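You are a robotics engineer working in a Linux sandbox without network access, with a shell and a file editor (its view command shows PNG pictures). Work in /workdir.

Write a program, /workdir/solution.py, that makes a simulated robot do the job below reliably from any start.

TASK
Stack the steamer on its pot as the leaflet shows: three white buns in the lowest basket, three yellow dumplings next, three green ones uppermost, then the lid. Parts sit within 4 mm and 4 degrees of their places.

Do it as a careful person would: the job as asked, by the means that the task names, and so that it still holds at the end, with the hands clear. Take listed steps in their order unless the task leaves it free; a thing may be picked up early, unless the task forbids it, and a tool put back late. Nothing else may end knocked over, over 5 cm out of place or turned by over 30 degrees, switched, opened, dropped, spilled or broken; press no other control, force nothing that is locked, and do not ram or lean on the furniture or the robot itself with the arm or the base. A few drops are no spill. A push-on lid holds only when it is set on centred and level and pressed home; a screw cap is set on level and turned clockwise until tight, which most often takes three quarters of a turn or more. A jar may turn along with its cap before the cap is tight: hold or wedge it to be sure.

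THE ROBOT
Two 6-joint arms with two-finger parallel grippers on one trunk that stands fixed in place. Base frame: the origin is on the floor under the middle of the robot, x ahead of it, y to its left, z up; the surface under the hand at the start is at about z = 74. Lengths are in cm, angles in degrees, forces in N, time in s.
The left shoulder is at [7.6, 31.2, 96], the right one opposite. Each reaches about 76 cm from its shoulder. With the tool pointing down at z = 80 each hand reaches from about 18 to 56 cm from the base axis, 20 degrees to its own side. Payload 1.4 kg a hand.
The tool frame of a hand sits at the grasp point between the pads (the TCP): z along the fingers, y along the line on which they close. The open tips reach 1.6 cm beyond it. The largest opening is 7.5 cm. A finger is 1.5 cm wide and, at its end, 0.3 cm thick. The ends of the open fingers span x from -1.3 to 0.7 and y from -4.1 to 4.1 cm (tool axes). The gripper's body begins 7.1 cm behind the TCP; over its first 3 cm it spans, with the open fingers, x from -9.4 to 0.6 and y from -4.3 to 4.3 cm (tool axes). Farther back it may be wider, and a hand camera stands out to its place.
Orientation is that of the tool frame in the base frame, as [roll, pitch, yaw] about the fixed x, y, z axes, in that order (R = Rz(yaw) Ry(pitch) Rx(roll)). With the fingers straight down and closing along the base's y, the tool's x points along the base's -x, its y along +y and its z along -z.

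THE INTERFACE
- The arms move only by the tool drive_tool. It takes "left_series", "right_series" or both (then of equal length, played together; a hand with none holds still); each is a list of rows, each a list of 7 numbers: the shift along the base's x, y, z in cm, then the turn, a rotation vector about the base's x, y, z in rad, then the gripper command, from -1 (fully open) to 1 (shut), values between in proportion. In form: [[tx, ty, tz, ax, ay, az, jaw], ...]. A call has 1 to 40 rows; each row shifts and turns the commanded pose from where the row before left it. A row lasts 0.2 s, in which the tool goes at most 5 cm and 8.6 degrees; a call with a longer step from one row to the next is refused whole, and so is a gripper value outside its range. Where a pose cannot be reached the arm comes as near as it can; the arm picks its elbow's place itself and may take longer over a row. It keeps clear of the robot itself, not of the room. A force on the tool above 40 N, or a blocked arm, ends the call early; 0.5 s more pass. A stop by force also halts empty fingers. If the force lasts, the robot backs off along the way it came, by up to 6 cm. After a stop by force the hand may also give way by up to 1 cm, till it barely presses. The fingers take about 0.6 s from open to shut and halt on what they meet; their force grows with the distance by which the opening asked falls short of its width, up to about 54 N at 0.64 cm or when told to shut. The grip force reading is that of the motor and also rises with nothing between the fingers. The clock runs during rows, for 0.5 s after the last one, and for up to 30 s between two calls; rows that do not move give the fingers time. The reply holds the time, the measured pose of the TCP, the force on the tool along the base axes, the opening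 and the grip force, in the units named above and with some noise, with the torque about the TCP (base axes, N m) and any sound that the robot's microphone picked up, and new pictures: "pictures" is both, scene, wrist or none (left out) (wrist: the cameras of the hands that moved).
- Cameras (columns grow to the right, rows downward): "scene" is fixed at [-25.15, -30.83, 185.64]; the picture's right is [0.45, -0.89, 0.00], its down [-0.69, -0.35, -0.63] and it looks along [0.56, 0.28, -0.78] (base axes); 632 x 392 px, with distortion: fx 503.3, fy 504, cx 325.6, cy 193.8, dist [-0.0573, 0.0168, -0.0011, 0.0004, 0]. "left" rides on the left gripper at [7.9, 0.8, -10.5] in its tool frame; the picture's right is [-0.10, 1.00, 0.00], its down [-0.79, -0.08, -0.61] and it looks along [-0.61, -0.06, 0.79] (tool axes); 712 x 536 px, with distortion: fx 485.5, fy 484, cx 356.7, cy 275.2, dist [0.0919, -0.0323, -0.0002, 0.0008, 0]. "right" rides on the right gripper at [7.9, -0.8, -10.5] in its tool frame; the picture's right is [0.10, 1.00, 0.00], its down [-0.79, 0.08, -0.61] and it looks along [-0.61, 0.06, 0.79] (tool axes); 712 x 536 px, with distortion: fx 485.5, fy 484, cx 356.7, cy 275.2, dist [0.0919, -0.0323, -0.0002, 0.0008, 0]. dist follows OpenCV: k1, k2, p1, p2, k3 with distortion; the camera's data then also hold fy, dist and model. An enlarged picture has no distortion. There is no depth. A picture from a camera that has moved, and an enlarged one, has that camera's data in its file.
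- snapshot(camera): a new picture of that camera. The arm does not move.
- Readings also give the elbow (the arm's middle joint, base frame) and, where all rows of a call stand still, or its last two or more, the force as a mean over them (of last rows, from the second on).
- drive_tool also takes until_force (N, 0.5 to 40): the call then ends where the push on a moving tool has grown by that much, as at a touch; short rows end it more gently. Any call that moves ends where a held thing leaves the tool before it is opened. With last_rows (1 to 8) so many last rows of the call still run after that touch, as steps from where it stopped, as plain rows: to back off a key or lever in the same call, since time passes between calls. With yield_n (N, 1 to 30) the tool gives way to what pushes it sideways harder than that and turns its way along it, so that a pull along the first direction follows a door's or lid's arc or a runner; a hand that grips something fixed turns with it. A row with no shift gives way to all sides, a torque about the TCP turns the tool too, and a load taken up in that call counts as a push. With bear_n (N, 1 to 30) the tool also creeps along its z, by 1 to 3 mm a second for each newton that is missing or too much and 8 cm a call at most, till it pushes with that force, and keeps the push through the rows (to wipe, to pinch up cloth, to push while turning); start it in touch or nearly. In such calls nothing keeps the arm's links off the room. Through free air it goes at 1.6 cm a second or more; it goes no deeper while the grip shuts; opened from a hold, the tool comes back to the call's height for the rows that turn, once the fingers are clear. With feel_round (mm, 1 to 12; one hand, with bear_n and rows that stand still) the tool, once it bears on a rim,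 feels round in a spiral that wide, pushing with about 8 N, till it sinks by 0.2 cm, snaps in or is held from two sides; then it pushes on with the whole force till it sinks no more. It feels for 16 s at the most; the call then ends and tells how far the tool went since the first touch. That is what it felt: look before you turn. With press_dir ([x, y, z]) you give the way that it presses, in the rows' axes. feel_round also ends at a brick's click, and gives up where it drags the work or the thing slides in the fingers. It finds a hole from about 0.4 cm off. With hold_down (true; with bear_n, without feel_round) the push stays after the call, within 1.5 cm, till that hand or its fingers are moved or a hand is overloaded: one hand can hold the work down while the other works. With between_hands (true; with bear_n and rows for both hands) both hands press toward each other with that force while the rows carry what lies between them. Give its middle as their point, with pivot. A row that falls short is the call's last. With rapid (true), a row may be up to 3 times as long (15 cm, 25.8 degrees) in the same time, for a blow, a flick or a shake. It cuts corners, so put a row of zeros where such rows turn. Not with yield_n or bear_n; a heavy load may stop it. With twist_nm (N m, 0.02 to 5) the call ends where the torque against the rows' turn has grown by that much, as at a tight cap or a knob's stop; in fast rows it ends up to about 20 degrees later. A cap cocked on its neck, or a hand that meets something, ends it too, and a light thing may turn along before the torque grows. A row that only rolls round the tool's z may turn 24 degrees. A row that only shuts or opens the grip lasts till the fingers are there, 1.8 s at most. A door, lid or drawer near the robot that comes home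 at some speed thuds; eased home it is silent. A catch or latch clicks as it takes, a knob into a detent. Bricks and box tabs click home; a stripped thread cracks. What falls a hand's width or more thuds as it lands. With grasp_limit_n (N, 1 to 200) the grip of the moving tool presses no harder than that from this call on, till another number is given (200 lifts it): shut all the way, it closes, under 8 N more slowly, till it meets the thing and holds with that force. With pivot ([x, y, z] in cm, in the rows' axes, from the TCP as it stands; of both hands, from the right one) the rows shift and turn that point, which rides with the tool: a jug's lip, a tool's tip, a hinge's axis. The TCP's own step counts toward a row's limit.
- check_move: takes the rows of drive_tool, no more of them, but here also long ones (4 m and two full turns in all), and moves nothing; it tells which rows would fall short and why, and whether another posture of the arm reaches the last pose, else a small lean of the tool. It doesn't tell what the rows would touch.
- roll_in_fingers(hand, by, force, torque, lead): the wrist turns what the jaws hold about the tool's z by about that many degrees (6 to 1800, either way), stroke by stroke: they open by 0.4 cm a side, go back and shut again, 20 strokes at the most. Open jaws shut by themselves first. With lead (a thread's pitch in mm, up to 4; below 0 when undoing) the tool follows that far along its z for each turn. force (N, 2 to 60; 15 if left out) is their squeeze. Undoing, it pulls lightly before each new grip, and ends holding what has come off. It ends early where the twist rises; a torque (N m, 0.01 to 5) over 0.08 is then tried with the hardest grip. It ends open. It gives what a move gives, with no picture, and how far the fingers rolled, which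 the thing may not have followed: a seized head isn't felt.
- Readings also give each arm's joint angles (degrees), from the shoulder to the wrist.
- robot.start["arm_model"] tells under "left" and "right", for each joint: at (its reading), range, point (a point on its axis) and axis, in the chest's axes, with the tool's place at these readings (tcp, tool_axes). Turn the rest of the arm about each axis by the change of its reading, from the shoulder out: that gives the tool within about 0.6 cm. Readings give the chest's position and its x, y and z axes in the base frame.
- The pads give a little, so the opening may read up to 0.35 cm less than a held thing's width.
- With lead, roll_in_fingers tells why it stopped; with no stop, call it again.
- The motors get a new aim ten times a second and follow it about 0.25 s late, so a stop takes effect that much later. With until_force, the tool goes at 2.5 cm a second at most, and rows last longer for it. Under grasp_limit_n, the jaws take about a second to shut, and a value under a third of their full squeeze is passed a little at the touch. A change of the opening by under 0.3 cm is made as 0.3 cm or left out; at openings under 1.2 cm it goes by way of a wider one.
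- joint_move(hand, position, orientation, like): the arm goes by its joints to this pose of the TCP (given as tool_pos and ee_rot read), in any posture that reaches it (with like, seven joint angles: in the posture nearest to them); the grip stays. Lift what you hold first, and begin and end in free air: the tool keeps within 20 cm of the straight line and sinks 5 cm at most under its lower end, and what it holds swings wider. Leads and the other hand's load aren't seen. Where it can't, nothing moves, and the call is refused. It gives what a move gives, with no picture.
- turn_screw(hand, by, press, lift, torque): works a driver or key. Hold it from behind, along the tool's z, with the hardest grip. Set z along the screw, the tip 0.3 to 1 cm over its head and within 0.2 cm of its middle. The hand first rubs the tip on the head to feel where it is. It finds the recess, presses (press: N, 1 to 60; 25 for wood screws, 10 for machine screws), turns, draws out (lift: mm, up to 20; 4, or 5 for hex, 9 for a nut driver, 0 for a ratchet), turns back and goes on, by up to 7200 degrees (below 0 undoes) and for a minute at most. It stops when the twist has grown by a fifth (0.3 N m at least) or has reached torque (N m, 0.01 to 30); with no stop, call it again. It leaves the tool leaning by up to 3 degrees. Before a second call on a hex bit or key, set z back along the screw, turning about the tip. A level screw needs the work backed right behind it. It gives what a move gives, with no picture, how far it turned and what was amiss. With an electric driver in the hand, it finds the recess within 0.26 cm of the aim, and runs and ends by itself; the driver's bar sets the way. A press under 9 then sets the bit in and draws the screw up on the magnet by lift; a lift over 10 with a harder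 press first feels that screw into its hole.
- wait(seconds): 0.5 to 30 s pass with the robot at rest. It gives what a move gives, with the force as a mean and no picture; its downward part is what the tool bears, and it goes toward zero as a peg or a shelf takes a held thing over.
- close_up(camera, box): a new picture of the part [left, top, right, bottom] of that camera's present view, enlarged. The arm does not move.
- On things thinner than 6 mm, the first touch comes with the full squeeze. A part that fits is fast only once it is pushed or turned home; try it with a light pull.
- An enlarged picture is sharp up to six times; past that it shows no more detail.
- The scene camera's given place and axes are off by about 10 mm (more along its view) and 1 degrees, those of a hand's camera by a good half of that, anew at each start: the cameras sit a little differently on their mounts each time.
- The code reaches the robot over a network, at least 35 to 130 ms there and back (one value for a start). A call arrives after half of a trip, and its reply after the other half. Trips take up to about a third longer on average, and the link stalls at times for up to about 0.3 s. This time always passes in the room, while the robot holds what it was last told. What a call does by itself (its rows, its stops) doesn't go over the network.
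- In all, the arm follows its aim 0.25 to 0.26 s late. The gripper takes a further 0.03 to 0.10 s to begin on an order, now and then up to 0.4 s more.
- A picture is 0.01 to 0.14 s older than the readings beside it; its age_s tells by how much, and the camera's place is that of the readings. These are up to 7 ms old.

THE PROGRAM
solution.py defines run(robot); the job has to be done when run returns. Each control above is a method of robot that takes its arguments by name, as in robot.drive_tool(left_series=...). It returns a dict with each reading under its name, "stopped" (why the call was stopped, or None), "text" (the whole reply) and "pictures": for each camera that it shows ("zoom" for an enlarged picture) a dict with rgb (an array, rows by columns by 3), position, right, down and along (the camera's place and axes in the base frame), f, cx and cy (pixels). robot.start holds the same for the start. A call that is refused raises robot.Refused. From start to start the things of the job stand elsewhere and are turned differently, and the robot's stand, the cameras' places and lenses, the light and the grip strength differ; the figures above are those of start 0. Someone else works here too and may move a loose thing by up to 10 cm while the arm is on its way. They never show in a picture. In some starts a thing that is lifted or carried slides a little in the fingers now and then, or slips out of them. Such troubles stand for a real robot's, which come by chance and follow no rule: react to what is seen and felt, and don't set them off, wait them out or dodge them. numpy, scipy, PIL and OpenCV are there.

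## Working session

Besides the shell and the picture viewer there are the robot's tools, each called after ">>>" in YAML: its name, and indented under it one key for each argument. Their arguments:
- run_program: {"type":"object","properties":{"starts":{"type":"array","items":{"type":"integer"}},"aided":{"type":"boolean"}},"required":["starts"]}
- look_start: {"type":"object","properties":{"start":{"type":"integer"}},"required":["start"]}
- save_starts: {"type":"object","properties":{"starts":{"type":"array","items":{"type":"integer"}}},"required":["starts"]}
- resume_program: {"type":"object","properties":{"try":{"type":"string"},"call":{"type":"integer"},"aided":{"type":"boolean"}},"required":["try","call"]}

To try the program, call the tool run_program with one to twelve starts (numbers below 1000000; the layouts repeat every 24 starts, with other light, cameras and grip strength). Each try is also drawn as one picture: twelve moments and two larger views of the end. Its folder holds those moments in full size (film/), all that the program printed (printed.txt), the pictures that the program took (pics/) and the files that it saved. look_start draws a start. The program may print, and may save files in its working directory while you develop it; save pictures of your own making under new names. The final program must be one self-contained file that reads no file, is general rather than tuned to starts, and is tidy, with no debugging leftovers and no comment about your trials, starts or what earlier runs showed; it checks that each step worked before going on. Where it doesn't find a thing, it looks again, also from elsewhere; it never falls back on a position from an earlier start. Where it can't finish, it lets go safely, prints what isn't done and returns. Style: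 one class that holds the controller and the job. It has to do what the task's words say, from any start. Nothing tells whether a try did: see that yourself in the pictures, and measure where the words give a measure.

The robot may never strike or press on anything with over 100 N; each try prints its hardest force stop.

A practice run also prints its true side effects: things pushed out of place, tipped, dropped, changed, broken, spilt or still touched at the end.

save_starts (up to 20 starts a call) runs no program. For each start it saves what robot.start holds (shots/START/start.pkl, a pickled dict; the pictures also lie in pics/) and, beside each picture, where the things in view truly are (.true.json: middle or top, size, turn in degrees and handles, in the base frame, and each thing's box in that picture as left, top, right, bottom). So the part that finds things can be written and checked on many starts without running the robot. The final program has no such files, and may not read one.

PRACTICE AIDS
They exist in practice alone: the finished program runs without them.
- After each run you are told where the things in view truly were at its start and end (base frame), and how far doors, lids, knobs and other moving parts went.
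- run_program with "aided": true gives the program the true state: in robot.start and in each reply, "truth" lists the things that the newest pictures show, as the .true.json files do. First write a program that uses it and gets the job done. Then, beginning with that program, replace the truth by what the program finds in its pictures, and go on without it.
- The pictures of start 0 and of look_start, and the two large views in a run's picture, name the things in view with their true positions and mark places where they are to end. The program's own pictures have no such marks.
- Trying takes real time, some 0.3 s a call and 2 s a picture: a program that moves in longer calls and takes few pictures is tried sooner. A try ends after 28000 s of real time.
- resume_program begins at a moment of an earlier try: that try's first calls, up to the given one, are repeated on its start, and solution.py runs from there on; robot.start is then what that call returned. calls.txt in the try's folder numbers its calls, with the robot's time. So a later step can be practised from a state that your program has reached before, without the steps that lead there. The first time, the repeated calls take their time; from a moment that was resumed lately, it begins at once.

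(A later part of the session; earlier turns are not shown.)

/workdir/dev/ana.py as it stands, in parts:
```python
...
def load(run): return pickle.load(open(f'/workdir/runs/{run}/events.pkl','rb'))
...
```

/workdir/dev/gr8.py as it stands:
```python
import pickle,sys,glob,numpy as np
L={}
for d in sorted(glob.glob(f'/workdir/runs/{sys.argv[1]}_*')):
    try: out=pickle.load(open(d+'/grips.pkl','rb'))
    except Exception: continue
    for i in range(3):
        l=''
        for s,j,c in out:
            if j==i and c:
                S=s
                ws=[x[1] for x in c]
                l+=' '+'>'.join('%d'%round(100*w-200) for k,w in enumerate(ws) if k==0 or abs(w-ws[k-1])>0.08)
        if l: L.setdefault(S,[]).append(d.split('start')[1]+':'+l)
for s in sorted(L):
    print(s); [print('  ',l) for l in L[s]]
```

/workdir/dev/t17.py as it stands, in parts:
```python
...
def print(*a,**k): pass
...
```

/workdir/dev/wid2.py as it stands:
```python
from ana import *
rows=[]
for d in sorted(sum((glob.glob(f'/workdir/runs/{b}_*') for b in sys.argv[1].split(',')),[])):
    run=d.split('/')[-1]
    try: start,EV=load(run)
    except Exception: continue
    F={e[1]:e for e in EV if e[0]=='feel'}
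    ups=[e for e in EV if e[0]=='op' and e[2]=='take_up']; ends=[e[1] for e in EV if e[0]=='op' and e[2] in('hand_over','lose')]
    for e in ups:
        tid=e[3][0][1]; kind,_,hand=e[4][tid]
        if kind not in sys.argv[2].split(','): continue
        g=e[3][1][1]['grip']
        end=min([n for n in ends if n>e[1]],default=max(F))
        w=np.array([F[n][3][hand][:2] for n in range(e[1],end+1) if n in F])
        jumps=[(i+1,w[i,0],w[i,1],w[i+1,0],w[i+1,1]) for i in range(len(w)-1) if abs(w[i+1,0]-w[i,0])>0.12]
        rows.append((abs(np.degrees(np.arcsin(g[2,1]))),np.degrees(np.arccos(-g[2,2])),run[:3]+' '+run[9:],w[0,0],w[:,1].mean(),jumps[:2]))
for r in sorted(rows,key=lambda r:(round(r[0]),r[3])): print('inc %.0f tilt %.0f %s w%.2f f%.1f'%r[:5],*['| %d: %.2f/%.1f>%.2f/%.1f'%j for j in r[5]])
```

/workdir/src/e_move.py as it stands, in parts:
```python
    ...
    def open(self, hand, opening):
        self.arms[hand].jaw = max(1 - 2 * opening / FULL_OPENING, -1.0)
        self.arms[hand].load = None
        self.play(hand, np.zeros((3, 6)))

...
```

>>> run_program:
  starts: [2,6,8,10,15,19]
  aided: true

```text
start 2: the program ran to its end; ended at 574 s after 234 calls; force stops 0; side effects: none; picture: runs/032_start2/film.png
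truly, at the start (base frame, cm): steamer pot middle [63.3, 3.9, 77.0], turned -135.0 degrees; steamer basket middle [74.3, 38.6, 76.9], turned -136.0 degrees; pork bun middle [61.6, 23.4, 76.9], turned -96.0 degrees; pork bun middle [42.5, 13.8, 76.9], turned 104.0 degrees; pork bun middle [55.7, 17.8, 76.9], turned -16.0 degrees; steamer basket middle [80.1, 15.5, 76.9], turned -135.0 degrees; shumai dumpling middle [36.6, 8.2, 76.8], turned -176.0 degrees; shumai dumpling middle [60.3, 30.8, 76.8], turned -136.0 degrees; shumai dumpling middle [49.8, 12.1, 76.8], turned 64.0 degrees; steamer basket middle [47.8, -14.8, 76.9], turned -96.0 degrees; cabbage dumpling middle [54.4, 25.1, 76.8], turned -56.0 degrees; cabbage dumpling middle [43.8, 6.5, 76.8], turned 144.0 degrees; cabbage dumpling middle [48.5, 19.5, 76.8], turned 24.0 degrees; steamer lid middle [29.3, -7.3, 76.9], turned -129.0 degrees; dumpling board middle [50.6, 17.2, 74.6], turned -136.0 degrees
truly, at the end (base frame, cm): steamer pot middle [63.3, 3.9, 77.0], turned -135.0 degrees; pork bun middle [61.6, 23.4, 76.9], turned -96.0 degrees; pork bun middle [42.5, 13.8, 76.9], turned 104.0 degrees; pork bun middle [55.7, 17.8, 76.9], turned -16.0 degrees; steamer basket middle [80.1, 15.5, 76.9], turned -135.0 degrees; shumai dumpling middle [36.9, 8.4, 76.8], turned -179.0 degrees; shumai dumpling middle [60.0, 30.1, 76.8], turned -137.0 degrees; shumai dumpling middle [49.9, 12.1, 76.8], turned 66.0 degrees; steamer basket middle [47.8, -14.8, 76.9], turned -96.0 degrees; cabbage dumpling middle [54.4, 25.1, 76.8], turned -56.0 degrees; cabbage dumpling middle [43.8, 6.5, 76.8], turned 144.0 degrees; cabbage dumpling middle [48.4, 19.5, 76.8], turned 24.0 degrees; steamer lid middle [29.3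, -7.3, 76.9], turned -129.0 degrees; dumpling board middle [50.6, 17.2, 74.6], turned -136.0 degrees
calls 234 clock 573.9 cpu 31

start 6: the program ran to its end; ended at 630 s after 244 calls; force stops 0; side effects: none; picture: runs/032_start6/film.png
truly, at the start (base frame, cm): steamer pot middle [63.3, 3.9, 77.0], turned -135.0 degrees; steamer basket middle [75.3, 39.8, 76.9], turned -130.0 degrees; pork bun middle [61.3, 25.3, 76.9], turned -93.0 degrees; pork bun middle [42.7, 14.7, 76.9], turned 107.0 degrees; pork bun middle [55.7, 19.3, 76.9], turned -13.0 degrees; steamer basket middle [78.6, 17.2, 76.9], turned -137.0 degrees; shumai dumpling middle [37.1, 8.7, 76.8], turned -173.0 degrees; shumai dumpling middle [59.7, 32.5, 76.8], turned -133.0 degrees; shumai dumpling middle [50.1, 13.4, 76.8], turned 67.0 degrees; steamer basket middle [47.6, -13.4, 76.9], turned -113.0 degrees; cabbage dumpling middle [54.0, 26.6, 76.8], turned -53.0 degrees; cabbage dumpling middle [44.4, 7.4, 76.8], turned 147.0 degrees; cabbage dumpling middle [48.4, 20.6, 76.8], turned 27.0 degrees; steamer lid middle [27.7, -9.8, 76.9], turned -136.0 degrees
truly, at the end (base frame, cm): steamer pot middle [63.3, 3.9, 77.0], turned -135.0 degrees; steamer basket middle [75.3, 39.8, 76.9], turned -130.0 degrees; pork bun middle [42.7, 14.7, 76.9], turned 107.0 degrees; steamer basket middle [78.6, 17.2, 76.9], turned -137.0 degrees; shumai dumpling middle [38.4, 7.4, 76.8], turned -177.0 degrees; shumai dumpling middle [59.9, 32.5, 76.8], turned -131.0 degrees; steamer basket middle [47.6, -13.4, 76.9], turned -113.0 degrees; cabbage dumpling middle [54.0, 26.6, 76.8], turned -53.0 degrees; cabbage dumpling middle [44.4, 7.4, 76.8], turned 147.0 degrees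; cabbage dumpling middle [48.4, 20.6, 76.8], turned 27.0 degrees; steamer lid middle [27.7, -9.8, 76.9], turned -136.0 degrees; dumpling board middle [50.6, 18.5, 74.6], turned -133.0 degrees; dough ramp middle [17.7, -62.2, 76.9], turned -135.0 degrees; side frame middle [5.1, -57.8, 78.4], turned -135.0 degrees
calls 244 clock 630.3 cpu 32

start 8: the program ran to its end; ended at 629 s after 248 calls; force stops 0; side effects: st shumai0 broken; picture: runs/032_start8/film.png
truly, at the start (base frame, cm): steamer pot middle [63.3, 3.9, 77.0], turned -135.0 degrees; steamer basket middle [74.5, 39.6, 76.9], turned -135.0 degrees; pork bun middle [61.6, 23.6, 76.9], turned -95.0 degrees; pork bun middle [42.6, 13.6, 76.9], turned 105.0 degrees; pork bun middle [55.7, 17.8, 76.9], turned -15.0 degrees; steamer basket middle [79.1, 18.8, 76.9], turned -124.0 degrees; shumai dumpling middle [36.8, 7.8, 76.8], turned -175.0 degrees; shumai dumpling middle [60.1, 30.9, 76.8], turned -135.0 degrees; shumai dumpling middle [49.9, 12.1, 76.8], turned 65.0 degrees; steamer basket middle [49.1, -13.2, 76.9], turned -79.0 degrees; cabbage dumpling middle [54.3, 25.1, 76.8], turned -55.0 degrees; cabbage dumpling middle [44.1, 6.3, 76.8], turned 145.0 degrees; cabbage dumpling middle [48.4, 19.3, 76.8], turned 25.0 degrees; steamer lid middle [27.9, -8.4, 76.9], turned -142.0 degrees; dumpling board middle [50.6, 17.1, 74.6], turned -135.0 degrees
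truly, at the end (base frame, cm): steamer pot middle [63.3, 3.9, 77.0], turned -135.0 degrees; steamer basket middle [74.5, 39.6, 76.9], turned -135.0 degrees; pork bun middle [61.6, 23.6, 76.9], turned -95.0 degrees; pork bun middle [42.6, 13.6, 76.9], turned 105.0 degrees; steamer basket middle [79.1, 18.8, 76.9], turned -124.0 degrees; shumai dumpling middle [37.2, 7.6, 76.8], turned -175.0 degrees; shumai dumpling middle [58.6, 29.4, 76.8], turned -131.0 degrees; shumai dumpling middle [48.8, 11.3, 76.8], turned 65.0 degrees; steamer basket middle [49.1, -13.2, 76.9], turned -79.0 degrees; cabbage dumpling middle [54.3, 25.1, 76.8], turned -55.0 degrees; cabbage dumpling middle [44.1, 6.3, 76.8], turned 145.0 degrees; cabbage dumpling middle [48.5, 19.3, 76.8], turned 25.0 degrees; steamer lid middle [27.9, -8.4, 76.9], turned -142.0 degrees; dumpling board middle [50.6, 17.1, 74.6], turned -135.0 degrees; knurled nut middle [15.7, -44.0, 74.7], turned -135.0 degrees; knurled nut middle [20.5, -48.8, 74.7], turned -135.0 degrees
calls 248 clock 628.7 cpu 33

start 10: the program ran to its end; ended at 532 s after 207 calls; force stops 0; side effects: none; picture: runs/032_start10/film.png
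truly, at the start (base frame, cm): steamer pot middle [63.3, 3.9, 77.0], turned -135.0 degrees; steamer basket middle [74.5, 40.1, 76.9], turned -136.0 degrees; pork bun middle [61.1, 22.1, 76.9], turned -96.0 degrees; pork bun middle [42.0, 12.5, 76.9], turned 104.0 degrees; pork bun middle [55.2, 16.5, 76.9], turned -16.0 degrees; steamer basket middle [81.1, 21.7, 76.9], turned -133.0 degrees; shumai dumpling middle [36.1, 6.8, 76.8], turned -176.0 degrees; shumai dumpling middle [59.8, 29.5, 76.8], turned -136.0 degrees; shumai dumpling middle [49.2, 10.8, 76.8], turned 64.0 degrees; steamer basket middle [48.9, -13.3, 76.9], turned -97.0 degrees; cabbage dumpling middle [53.8, 23.8, 76.8], turned -56.0 degrees; cabbage dumpling middle [43.3, 5.1, 76.8], turned 144.0 degrees; cabbage dumpling middle [47.9, 18.1, 76.8], turned 24.0 degrees; steamer lid middle [29.1, -7.0, 76.9], turned -130.0 degrees; dumpling board middle [50.1, 15.9, 74.6], turned -136.0 degrees
truly, at the end (base frame, cm): steamer pot middle [63.3, 3.9, 77.0], turned -135.0 degrees; steamer basket middle [74.5, 40.1, 76.9], turned -136.0 degrees; pork bun middle [61.1, 22.1, 76.9], turned -96.0 degrees; pork bun middle [42.0, 12.5, 76.9], turned 104.0 degrees; pork bun middle [55.2, 16.5, 76.9], turned -16.0 degrees; steamer basket middle [81.1, 21.7, 76.9], turned -133.0 degrees; shumai dumpling middle [37.2, 5.6, 76.8], turned -179.0 degrees; shumai dumpling middle [60.3, 29.4, 76.8], turned -142.0 degrees; shumai dumpling middle [48.6, 11.4, 76.8], turned 64.0 degrees; steamer basket middle [48.9, -13.3, 76.9], turned -97.0 degrees; cabbage dumpling middle [53.8, 23.8, 76.8], turned -56.0 degrees; cabbage dumpling middle [43.3, 5.1, 76.8], turned 144.0 degrees; cabbage dumpling middle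 [50.9, 20.1, 76.8], turned 25.0 degrees; steamer lid middle [29.1, -7.0, 76.9], turned -130.0 degrees; dumpling board middle [50.1, 15.9, 74.6], turned -136.0 degrees; knurled nut middle [15.7, -44.0, 74.7], turned -135.0 degrees
calls 207 clock 531.9 cpu 32

start 15: the program ran to its end; ended at 608 s after 238 calls; force stops 0; side effects: none; picture: runs/032_start15/film.png
truly, at the start (base frame, cm): steamer pot middle [63.3, 3.9, 77.0], turned -135.0 degrees; steamer basket middle [74.1, 38.9, 76.9], turned -135.0 degrees; pork bun middle [62.7, 24.4, 76.9], turned -94.0 degrees; pork bun middle [44.0, 14.0, 76.9], turned 106.0 degrees; pork bun middle [57.0, 18.5, 76.9], turned -14.0 degrees; steamer basket middle [79.8, 16.7, 76.9], turned -130.0 degrees; shumai dumpling middle [38.3, 8.1, 76.8], turned -174.0 degrees; shumai dumpling middle [61.1, 31.6, 76.8], turned -134.0 degrees; shumai dumpling middle [51.3, 12.6, 76.8], turned 66.0 degrees; steamer basket middle [49.0, -12.2, 76.9], turned -95.0 degrees; cabbage dumpling middle [55.4, 25.7, 76.8], turned -54.0 degrees; cabbage dumpling middle [45.6, 6.7, 76.8], turned 146.0 degrees; cabbage dumpling middle [49.7, 19.9, 76.8], turned 26.0 degrees; steamer lid middle [31.0, -3.2, 76.9], turned -135.0 degrees
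truly, at the end (base frame, cm): steamer pot middle [63.3, 3.9, 77.0], turned -135.0 degrees; steamer basket middle [74.1, 38.9, 76.9], turned -135.0 degrees; pork bun middle [62.7, 24.4, 76.9], turned -94.0 degrees; pork bun middle [44.0, 14.0, 76.9], turned 106.0 degrees; pork bun middle [57.0, 18.5, 76.9], turned -14.0 degrees; steamer basket middle [79.8, 16.7, 76.9], turned -130.0 degrees; shumai dumpling middle [38.3, 8.2, 76.8], turned -173.0 degrees; shumai dumpling middle [61.3, 31.9, 76.8], turned -139.0 degrees; shumai dumpling middle [52.5, 13.1, 76.8], turned 62.0 degrees; steamer basket middle [49.0, -12.2, 76.9], turned -95.0 degrees; cabbage dumpling middle [55.4, 25.7, 76.8], turned -54.0 degrees; cabbage dumpling middle [45.6, 6.7, 76.8], turned 146.0 degrees; cabbage dumpling middle [49.7, 19.9, 76.8], turned 26.0 degrees; steamer lid middle [31.0, -3.2, 76.9], turned -135.0 degrees; dumpling board middle [51.9, 17.7, 74.6], turned -134.0 degrees; steamer leaflet middle [80.5, -17.1, 87.3], turned -126.0 degrees
calls 238 clock 608.2 cpu 32

start 19: the program ran to its end; ended at 597 s after 239 calls; force stops 0; side effects: st shumai2 broken; picture: runs/032_start19/film.png
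truly, at the start (base frame, cm): steamer pot middle [63.3, 3.9, 77.0], turned -135.0 degrees; steamer basket middle [76.5, 39.5, 76.9], turned -132.0 degrees; pork bun middle [60.4, 23.7, 76.9], turned -93.0 degrees; pork bun middle [41.8, 13.1, 76.9], turned 107.0 degrees; pork bun middle [54.7, 17.8, 76.9], turned -13.0 degrees; steamer basket middle [79.4, 18.2, 76.9], turned -115.0 degrees; shumai dumpling middle [36.2, 7.1, 76.8], turned -173.0 degrees; shumai dumpling middle [58.7, 31.0, 76.8], turned -133.0 degrees; shumai dumpling middle [49.1, 11.8, 76.8], turned 67.0 degrees; steamer basket middle [47.1, -15.4, 76.9], turned -80.0 degrees; cabbage dumpling middle [53.0, 25.0, 76.8], turned -53.0 degrees; cabbage dumpling middle [43.5, 5.8, 76.8], turned 147.0 degrees; cabbage dumpling middle [47.4, 19.0, 76.8], turned 27.0 degrees; steamer lid middle [29.3, -5.5, 76.9], turned -138.0 degrees; dumpling board middle [49.7, 16.9, 74.6], turned -133.0 degrees; knurled nut middle [15.7, -44.0, 74.7], turned -135.0 degrees
truly, at the end (base frame, cm): steamer pot middle [63.3, 3.9, 77.0], turned -135.0 degrees; steamer basket middle [76.5, 39.5, 76.9], turned -132.0 degrees; pork bun middle [60.4, 23.7, 76.9], turned -93.0 degrees; pork bun middle [41.8, 13.1, 76.9], turned 107.0 degrees; pork bun middle [54.8, 17.8, 76.9], turned -13.0 degrees; steamer basket middle [79.4, 18.2, 76.9], turned -115.0 degrees; shumai dumpling middle [36.1, 6.9, 76.8], turned -179.0 degrees; shumai dumpling middle [58.9, 30.7, 76.8], turned -137.0 degrees; shumai dumpling middle [50.9, 11.4, 76.8], turned 65.0 degrees; steamer basket middle [47.1, -15.4, 76.9], turned -80.0 degrees; cabbage dumpling middle [53.0, 25.0, 76.8], turned -53.0 degrees; cabbage dumpling middle [43.5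, 5.8, 76.8], turned 147.0 degrees; cabbage dumpling middle [47.4, 19.0, 76.8], turned 27.0 degrees; steamer lid middle [29.3, -5.5, 76.9], turned -138.0 degrees; dumpling board middle [49.7, 16.9, 74.6], turned -133.0 degrees; knurled nut middle [15.7, -44.0, 74.7], turned -135.0 degrees
calls 239 clock 596.8 cpu 32
```

```bash
cd /workdir/dev; python gr8.py 032; grep -h strategy ../runs/032_start{8,19}/dev.log
```

```text
a
   15: 86 94 97 97 94 100 97 94 100 97 94 94 100 94
   19: 110 118 69
   2: 72
   6: 120 120 117 117 115 102 91 107 99
   8: 119>90 99 119>99 119>81 101 120>101 108 117
b
   10: 118>74>403
   15: 114 114 102 119 116 102 102 100 100 97 116 102 102 119>91
   19: 117 117 117 125 123 122 122 122 122 130 118 118 126 118
   2: 121 121 121 121 121 121 121 119 122 121 118 121 121 121
   8: 115 115 115 115 115 122 122>-200 99 104 104 113 101 99 102
c
   10: 96 100 92 103 103 96 92 100 92 96 92 96 100 92
   15: 97 97 114 100 97 74
   6: 96 94 94 107 99 99 104 99 96 94 99 96 115 99
   8: 101 99 97 95 101>84 95 90 93 93 95 92 93 61
d
   10: 122 118 118 126 122 118 118 115 103 118 118 118 118
   19: 125 123 122 120 118 118 126 118 118 109 117 117 117 102
   2: 118>109 102 98 95 100 95 114 90 95 86 98 86 93 100
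   6: 107 115 122 107 117 117 115 104 120 117 104 99 117 99
strategy a [60.1 30.9 76.8]
strategy b [49.9 12.1 76.8]
strategy c [36.8  7.8 76.8]
strategy d [58.7 31.  76.8]
strategy a [49.1 11.8 76.8]
strategy b [36.2  7.1 76.8]
```

```bash
cd /workdir/dev; cat > gr9.py <<'E'
import pickle,sys,glob,numpy as np
for d in sorted(glob.glob(f'/workdir/runs/032_*')):
    out=pickle.load(open(d+'/grips.pkl','rb'))
    for S in sys.argv[1]:
        l=[]
        for s,j,c in out:
            if s==S and len(c)>2:
                up=[x for x in c if x[0]=='up']
                if up: l.append('%d/%.1f>%.1f dz%.1f t%d'%(c[0][1]*100,c[0][2],up[0][2],up[0][3]-c[0][3],up[0][4]))
        if l: print(S,d[-2:],' | '.join(l[:9]))
E
python gr9.py d; python - <<'E'
import pickle,glob
for S in 'DGH':
  print(S)
  for d in sorted(glob.glob('/workdir/runs/025_*')):
    try: o=pickle.load(open(d+'/grips.pkl','rb'))
    except: continue
    o=o[0] if isinstance(o,tuple) else o
    l=' '.join('>'.join('%d'%round(x[0]*100-200) for x in c[1:]) for s,c in o if s==S)
    if l: print('  ',l[:200])
E
```

```text
d 10 322/3.0>3.2 dz0.1 t2 | 318/3.3>3.7 dz-0.0 t3 | 318/3.0>3.3 dz-0.0 t3 | 326/2.3>2.9 dz0.0 t3 | 322/2.4>3.1 dz0.1 t3 | 318/2.8>4.0 dz-0.0 t3 | 318/2.8>3.3 dz0.0 t3 | 315/3.4>3.1 dz-0.1 t3 | 303/5.0>4.5 dz0.0 t3
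d 19 325/3.7>3.7 dz0.0 t2 | 323/2.8>3.3 dz0.1 t2 | 322/3.7>3.0 dz0.0 t3 | 320/3.1>3.2 dz0.1 t3 | 318/3.3>3.2 dz0.1 t3 | 318/3.7>3.4 dz0.1 t3 | 326/3.9>3.6 dz0.1 t3 | 318/4.0>3.6 dz0.1 t2 | 318/3.7>4.2 dz0.1 t3
d t2 302/3.3>2.9 dz0.1 t3 | 298/4.6>4.6 dz0.0 t3 | 295/5.4>5.4 dz0.1 t3 | 300/4.5>4.9 dz0.1 t3 | 295/4.7>4.5 dz0.1 t2 | 314/2.4>2.3 dz0.1 t2 | 290/5.3>5.4 dz0.1 t2 | 295/4.3>4.8 dz0.0 t2 | 286/6.0>5.7 dz0.0 t2
d t6 307/5.3>4.7 dz-0.0 t3 | 315/3.8>3.4 dz-0.1 t3 | 322/3.1>3.0 dz-0.0 t3 | 307/5.4>4.3 dz-0.0 t3 | 317/3.7>3.5 dz0.0 t3 | 317/3.8>3.5 dz-0.0 t3 | 315/3.6>3.2 dz0.0 t3 | 304/5.5>5.3 dz-0.0 t4 | 320/2.5>3.0 dz-0.1 t3
D
   141>141 123>123 123>123 126>126 137>137 139>139 141>141 141>141 126>126 137>137 139>139 141>141 126>141 141>141 141>141 141>141 141>141 141>141 141>141 141>141 141>141 141>141 141>141 141>141 141>141 
   141>141 125>125 138>138 141>141 138>138 138>138 138>138 138>138 138>138 138>138 138>138 138>138 138>138 138>138 138>138 138>138 138>138 138>138 138>138 138>138 138>138 138>138 138>138 138>138 138>138 
   125>125 138>138 130>130 138>138 138>138 138>138 138>138 138>138 138>138 138>138 138>138 138>138 138>138 138>138 138>138 138>138 138>138 138>138 138>138 138>138 138>138 138>138 138>138 138>138 138>138 
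   140>140 140>140 138>138 138>138 138>138 138>138 138>138 138>138 138>138 138>138 138>138 138>138 138>138 138>137 137>137 137>137 137>137 137>137 137>137 137>137 137>137 135>135 135>135 144>144 144>144 
G
   170>141>132 172>132>132 172>132>132 172>132>132 172>132>132 172>132>132 172>132>132 172>132>132 172>132>132 174>132>132 174>132>132 174>132>132 174>132>132 174>132>132 174>132>132 174>132>132 174>132>
   170>122>122 174>133>133 174>137>137 166>137>137 166>133>133 174>133>133 174>133>133 174>133>133 174>133>133 174>133>133 174>133>133 174>133>133 174>137>137 174>137>137 174>137>137 174>137>137 174>137>
   166>130>130 170>130>130 170>123>123 174>138>138 166>130>133 171>133>133 173>133>133 173>134>134 174>134>134 174>134>134 165>134>134 165>136>136 166>136>136 166>136>136 166>136>136 166>136>136 166>136>
   170>128>128 167>122>121 171>135>135 174>137>137 167>119>119 170>128>128 167>130>130 170>133>133 172>136>136 165>130>130 170>130>130 171>133>135 174>136>136 165>130>130 170>125>126 165>129>130 170>130>
   170>120>120 170>133>133 171>134>134 174>134>136 166>59>133
   166>137>137 170>140>130 170>133>133 173>133>133 173>133>133 173>137>137 166>137>137 166>137>137 166>137>137 166>137>137 166>137>137 170>137>137 170>137>137 170>137>137 170>137>137 170>137>137 170>137>
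   170>117>117 170>123>123 173>133>133 173>120>120 170>127>127 166>127>127 166>123>127 166>127>127 166>117>117 170>123>123 173>123>123 176>123>123 166>120>120 170>127>127 166>127>127 166>120>120 170>127>
   170>130>130 170>123>125 176>136>136 167>121>123 174>136>136 165>138>138 170>136>136 165>136>136 165>136>136 167>136>136 167>138>138 167>138>138 170>138>138 170>140>140 170>140>140 170>140>140 170>140>
H
   143>143 145>141 141>141 141>141 123>123 123>123 143>143 143>143 143>143 143>143 126>126 145>145 128>126 145>145 145>145 145>145 145>145 145>145 145>145 128>128 119>126 143>143 143>143 143>143 123>123 
   148>148 148>144 137>144 144>144 144>144 144>144 144>144 144>144 144>144 144>144 144>144 144>144 144>144 144>144 144>144 144>144 144>144 144>144 144>144 144>144 144>144 144>144 126>126 126>126 144>144 
   150>138 122>123 142>142 142>142 142>142 142>142 142>142 142>142 142>142 142>142 142>142 142>144 144>144 125>123 144>144 144>144 144>144 144>144 126>123 126>125 146>146 126>126 146>146 146>146 146>146 
   133>132 144>143 144>144 139>139 130>130 142>142 123>123 125>123 144>144 144>144 126>125 128>128 147>147 147>147 128>128 123>144 128>128 123>150 123>123 125>123 144>144 126>126 146>146 146>146 128>128 
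   142>142 146>146 147>146 147>147 149>149 150>115 146>146 147>147 149>149 150>150 142>142 144>144 146>146 147>147 147>147 154>134 146>146 146>146 126>126 128>128 130>130 123>128 146>146 128>126 122>122 
   156>137 127>127 127>127 120>150 123>123 123>123 143>143 123>123 123>123 143>143 143>143 127>127 146>146 146>146 127>127 127>127 120>123 143>143 143>143 123>123 123>123 123>123 143>143 143>143 143>143 
   150>64
   146>132 144>144 144>144 144>144 128>125 146>146 146>146 146>146 146>146 146>146 146>146 146>146 146>146 146>146 146>146 146>146 146>146 146>146 146>146 146>146 146>146 128>125 146>146 146>146 146>146 
```

```bash
cd /workdir/dev; python wid2.py 029,031 bun,green | grep '|' ; python wid2.py 029,031 green | awk '{print $7}' | sort | tr -d 'w' | tr '\n' ' '; echo; python wid2.py 029,031 bun | awk '{print $7}' | sort | tr -d 'w' | tr '\n' ' '; cat slips.py | head -30
```

```text
inc 0 tilt 54 029 7 w3.43 f1.0 | 2: 3.43/2.3>2.15/0.0 | 3: 2.15/0.0>0.86/0.0
inc 0 tilt 54 029 7 w3.56 f4.1 | 4: 3.56/1.3>2.74/1.2
inc 0 tilt 54 031 36 w3.89 f2.2 | 3: 3.89/4.0>1.04/0.1 | 4: 1.04/0.1>0.00/0.0
inc 6 tilt 48 031 31 w3.82 f4.2 | 2: 3.82/4.1>3.67/3.0
inc 8 tilt 30 031 26 w4.07 f4.2 | 3: 4.07/3.0>3.80/5.4
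inc 9 tilt 33 031 46 w4.07 f4.0 | 3: 4.07/3.0>3.88/4.4
inc 14 tilt 36 029 1 w4.44 f2.5 | 2: 4.44/1.5>4.07/2.8
inc 17 tilt 45 029 5 w3.70 f4.8 | 2: 3.70/2.3>3.23/6.2
2.90 2.93 2.93 2.95 3.00 3.04 3.04 3.07 3.14 3.17 3.20 3.25 3.25 3.25 3.25 3.27 3.27 3.28 3.32 3.32 3.33 3.33 3.36 3.36 3.36 3.36 3.36 3.37 3.37 3.37 3.38 3.38 3.39 3.40 3.40 3.40 3.40 3.40 3.42 3.42 3.42 3.42 3.42 3.42 3.43 3.43 3.43 3.43 3.44 3.45 3.45 3.45 3.46 3.46 3.46 3.47 3.47 3.48 3.48 3.48 3.48 3.50 3.50 3.50 3.51 3.52 3.53 3.54 3.55 3.55 3.55 3.56 3.56 3.56 3.58 3.59 3.63 3.63 3.63 3.63 3.70 
3.65 3.67 3.67 3.69 3.69 3.70 3.72 3.72 3.78 3.81 3.82 3.85 3.85 3.86 3.86 3.86 3.86 3.88 3.88 3.89 3.89 3.89 3.91 3.92 3.92 3.93 3.94 3.95 3.96 3.98 3.98 3.98 3.99 4.00 4.00 4.01 4.03 4.03 4.03 4.03 4.03 4.03 4.03 4.05 4.05 4.05 4.05 4.05 4.05 4.05 4.05 4.06 4.06 4.06 4.06 4.06 4.06 4.06 4.07 4.07 4.08 4.09 4.10 4.10 4.10 4.12 4.12 4.12 4.12 4.13 4.13 4.14 4.14 4.16 4.19 4.20 4.26 4.44 from ana import *
exec(open('../src/a_head.py').read())
for d in sorted(glob.glob(f'/workdir/runs/{sys.argv[1]}_*')):
    run=d.split('/')[-1]; start,EV=load(run)
    calls={int(l.split()[0]):l.split()[3] for l in open(d+'/calls.txt')}
    J={};T={};F={}
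    for e in EV:
        if e[0]=='op' and e[2]=='assume': J.setdefault(e[1],{h:e[3][0][h][1]['joints'] for h in HANDS})
        if e[0]=='truth': T[e[1]]=e[3]
        if e[0]=='feel': F[e[1]]=e[3]
    ops=[e for e in EV if e[0]=='op' and e[2] in('take_up','hand_over','lose')]
    for a,b in zip(ops,ops[1:]+[('op',max(J),'end')]):
        if a[2]!='take_up': continue
        kind,place,hand=a[4][a[3][0][1]]; last=None
        for n in range(a[1],b[1]+1):
            if n in J and n in T:
                P=forward(hand,J[n][hand]); c=[t for t in T[n] if t[0]==kind]
                if not c: continue
                loc=apply(inv(P),[t[1:4] for t in c]); ref=last[0] if last else np.zeros(3)
                i=norm(loc-ref,axis=1).argmin()
                if last and norm(loc[i]-ref)>(7 if kind in LAYERS else 4) and F[n][hand][0]>.3: continue
                w=F[n][hand][0]
                if last:
                    far=norm(P[:3,3]-last[2])
                    if norm(loc[i]-ref)>.35+.025*far or abs(w-last[1])>.2: print(run[9:],kind,'call',n,'+%d'%(n-a[1]),'moved %.1f'%far,'shift',loc[i]-ref,'w %.2f>%.2f'%(last[1],w),'z %.1f tilt %d'%(c[i][3],c[i][5]))
                last=loc[i],w,P[:3,3]
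```

```bash
cd /workdir/dev; python - <<'E'
import pickle,glob,numpy as np
for S in 'ABCD':
  W=[]
  for d in sorted(glob.glob('/workdir/runs/030_*')):
    o=pickle.load(open(d+'/grips.pkl','rb'))
    W+=[c[1][0] for s,c,i in o if s==S]
  W=np.sort(W); print(S,len(W),W[:8],np.percentile(W,[25,50,75,95]))
E
python wid2.py 031 green | awk '{print $7,$8}' | sort | tr -d 'w' | tr '\n' '|'; grep -n -i -E "grip|jaw" ../runs/032_start2/calls.txt | head -3;  head -c 600 ../runs/032_start2/calls.txt
```

```text
A 106 [2.77 2.79 2.8  2.83 2.94 2.95 2.95 2.95] [3.255  3.4    3.45   3.5375]
B 106 [2.66 2.8  2.86 2.88 2.95 2.95 2.98 2.98] [3.2625 3.435  3.5    3.56  ]
C 106 [2.7  2.74 2.75 2.83 2.83 2.86 2.87 2.87] [3.28  3.365 3.42  3.5  ]
D 106 [2.74 2.9  2.91 2.91 3.   3.   3.02 3.02] [3.3725 3.535  3.7    3.7875]
2.93 f6.0|3.27 f4.5|3.28 f4.5|3.32 f3.2|3.33 f3.7|3.33 f4.4|3.36 f3.3|3.36 f4.1|3.36 f4.1|3.39 f3.6|3.40 f3.7|3.42 f2.4|3.42 f2.8|3.42 f3.9|3.42 f4.0|3.43 f3.5|3.44 f2.4|3.45 f2.4|3.45 f2.6|3.46 f2.2|3.47 f2.5|3.48 f2.3|3.48 f2.5|3.48 f3.6|3.50 f2.3|3.51 f3.1|3.52 f2.3|3.55 f1.4|3.55 f2.1|3.56 f1.9|3.63 f1.4|3.63 f1.5|3.63 f1.5|1 1.6 s drive_tool
2 4.2 s drive_tool
3 7.6 s drive_tool
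4 8.7 s wait
5 8.7 s snapshot
6 11.4 s drive_tool
7 12.5 s wait
8 12.6 s snapshot
9 17.1 s drive_tool
10 18.2 s wait
11 18.2 s snapshot
12 20.6 s drive_tool
13 21.6 s wait
14 21.7 s snapshot
15 24.0 s drive_tool
16 25.1 s wait
17 25.2 s snapshot
18 28.1 s drive_tool
19 29.2 s wait
20 29.2 s snapshot
21 33.5 s drive_tool
22 37.5 s drive_tool
23 38.6 s wait
24 38.7 s snapshot
25 41.0 s drive_tool
26 42.1 s wait
27 42.1 s snapshot
28 45.5 s drive_tool
29 46.5 s wait
30 46.6 s snapshot
31 49.9 s drive_tool
32 51.0 s wait
33 51.1 s snapshot
3
```

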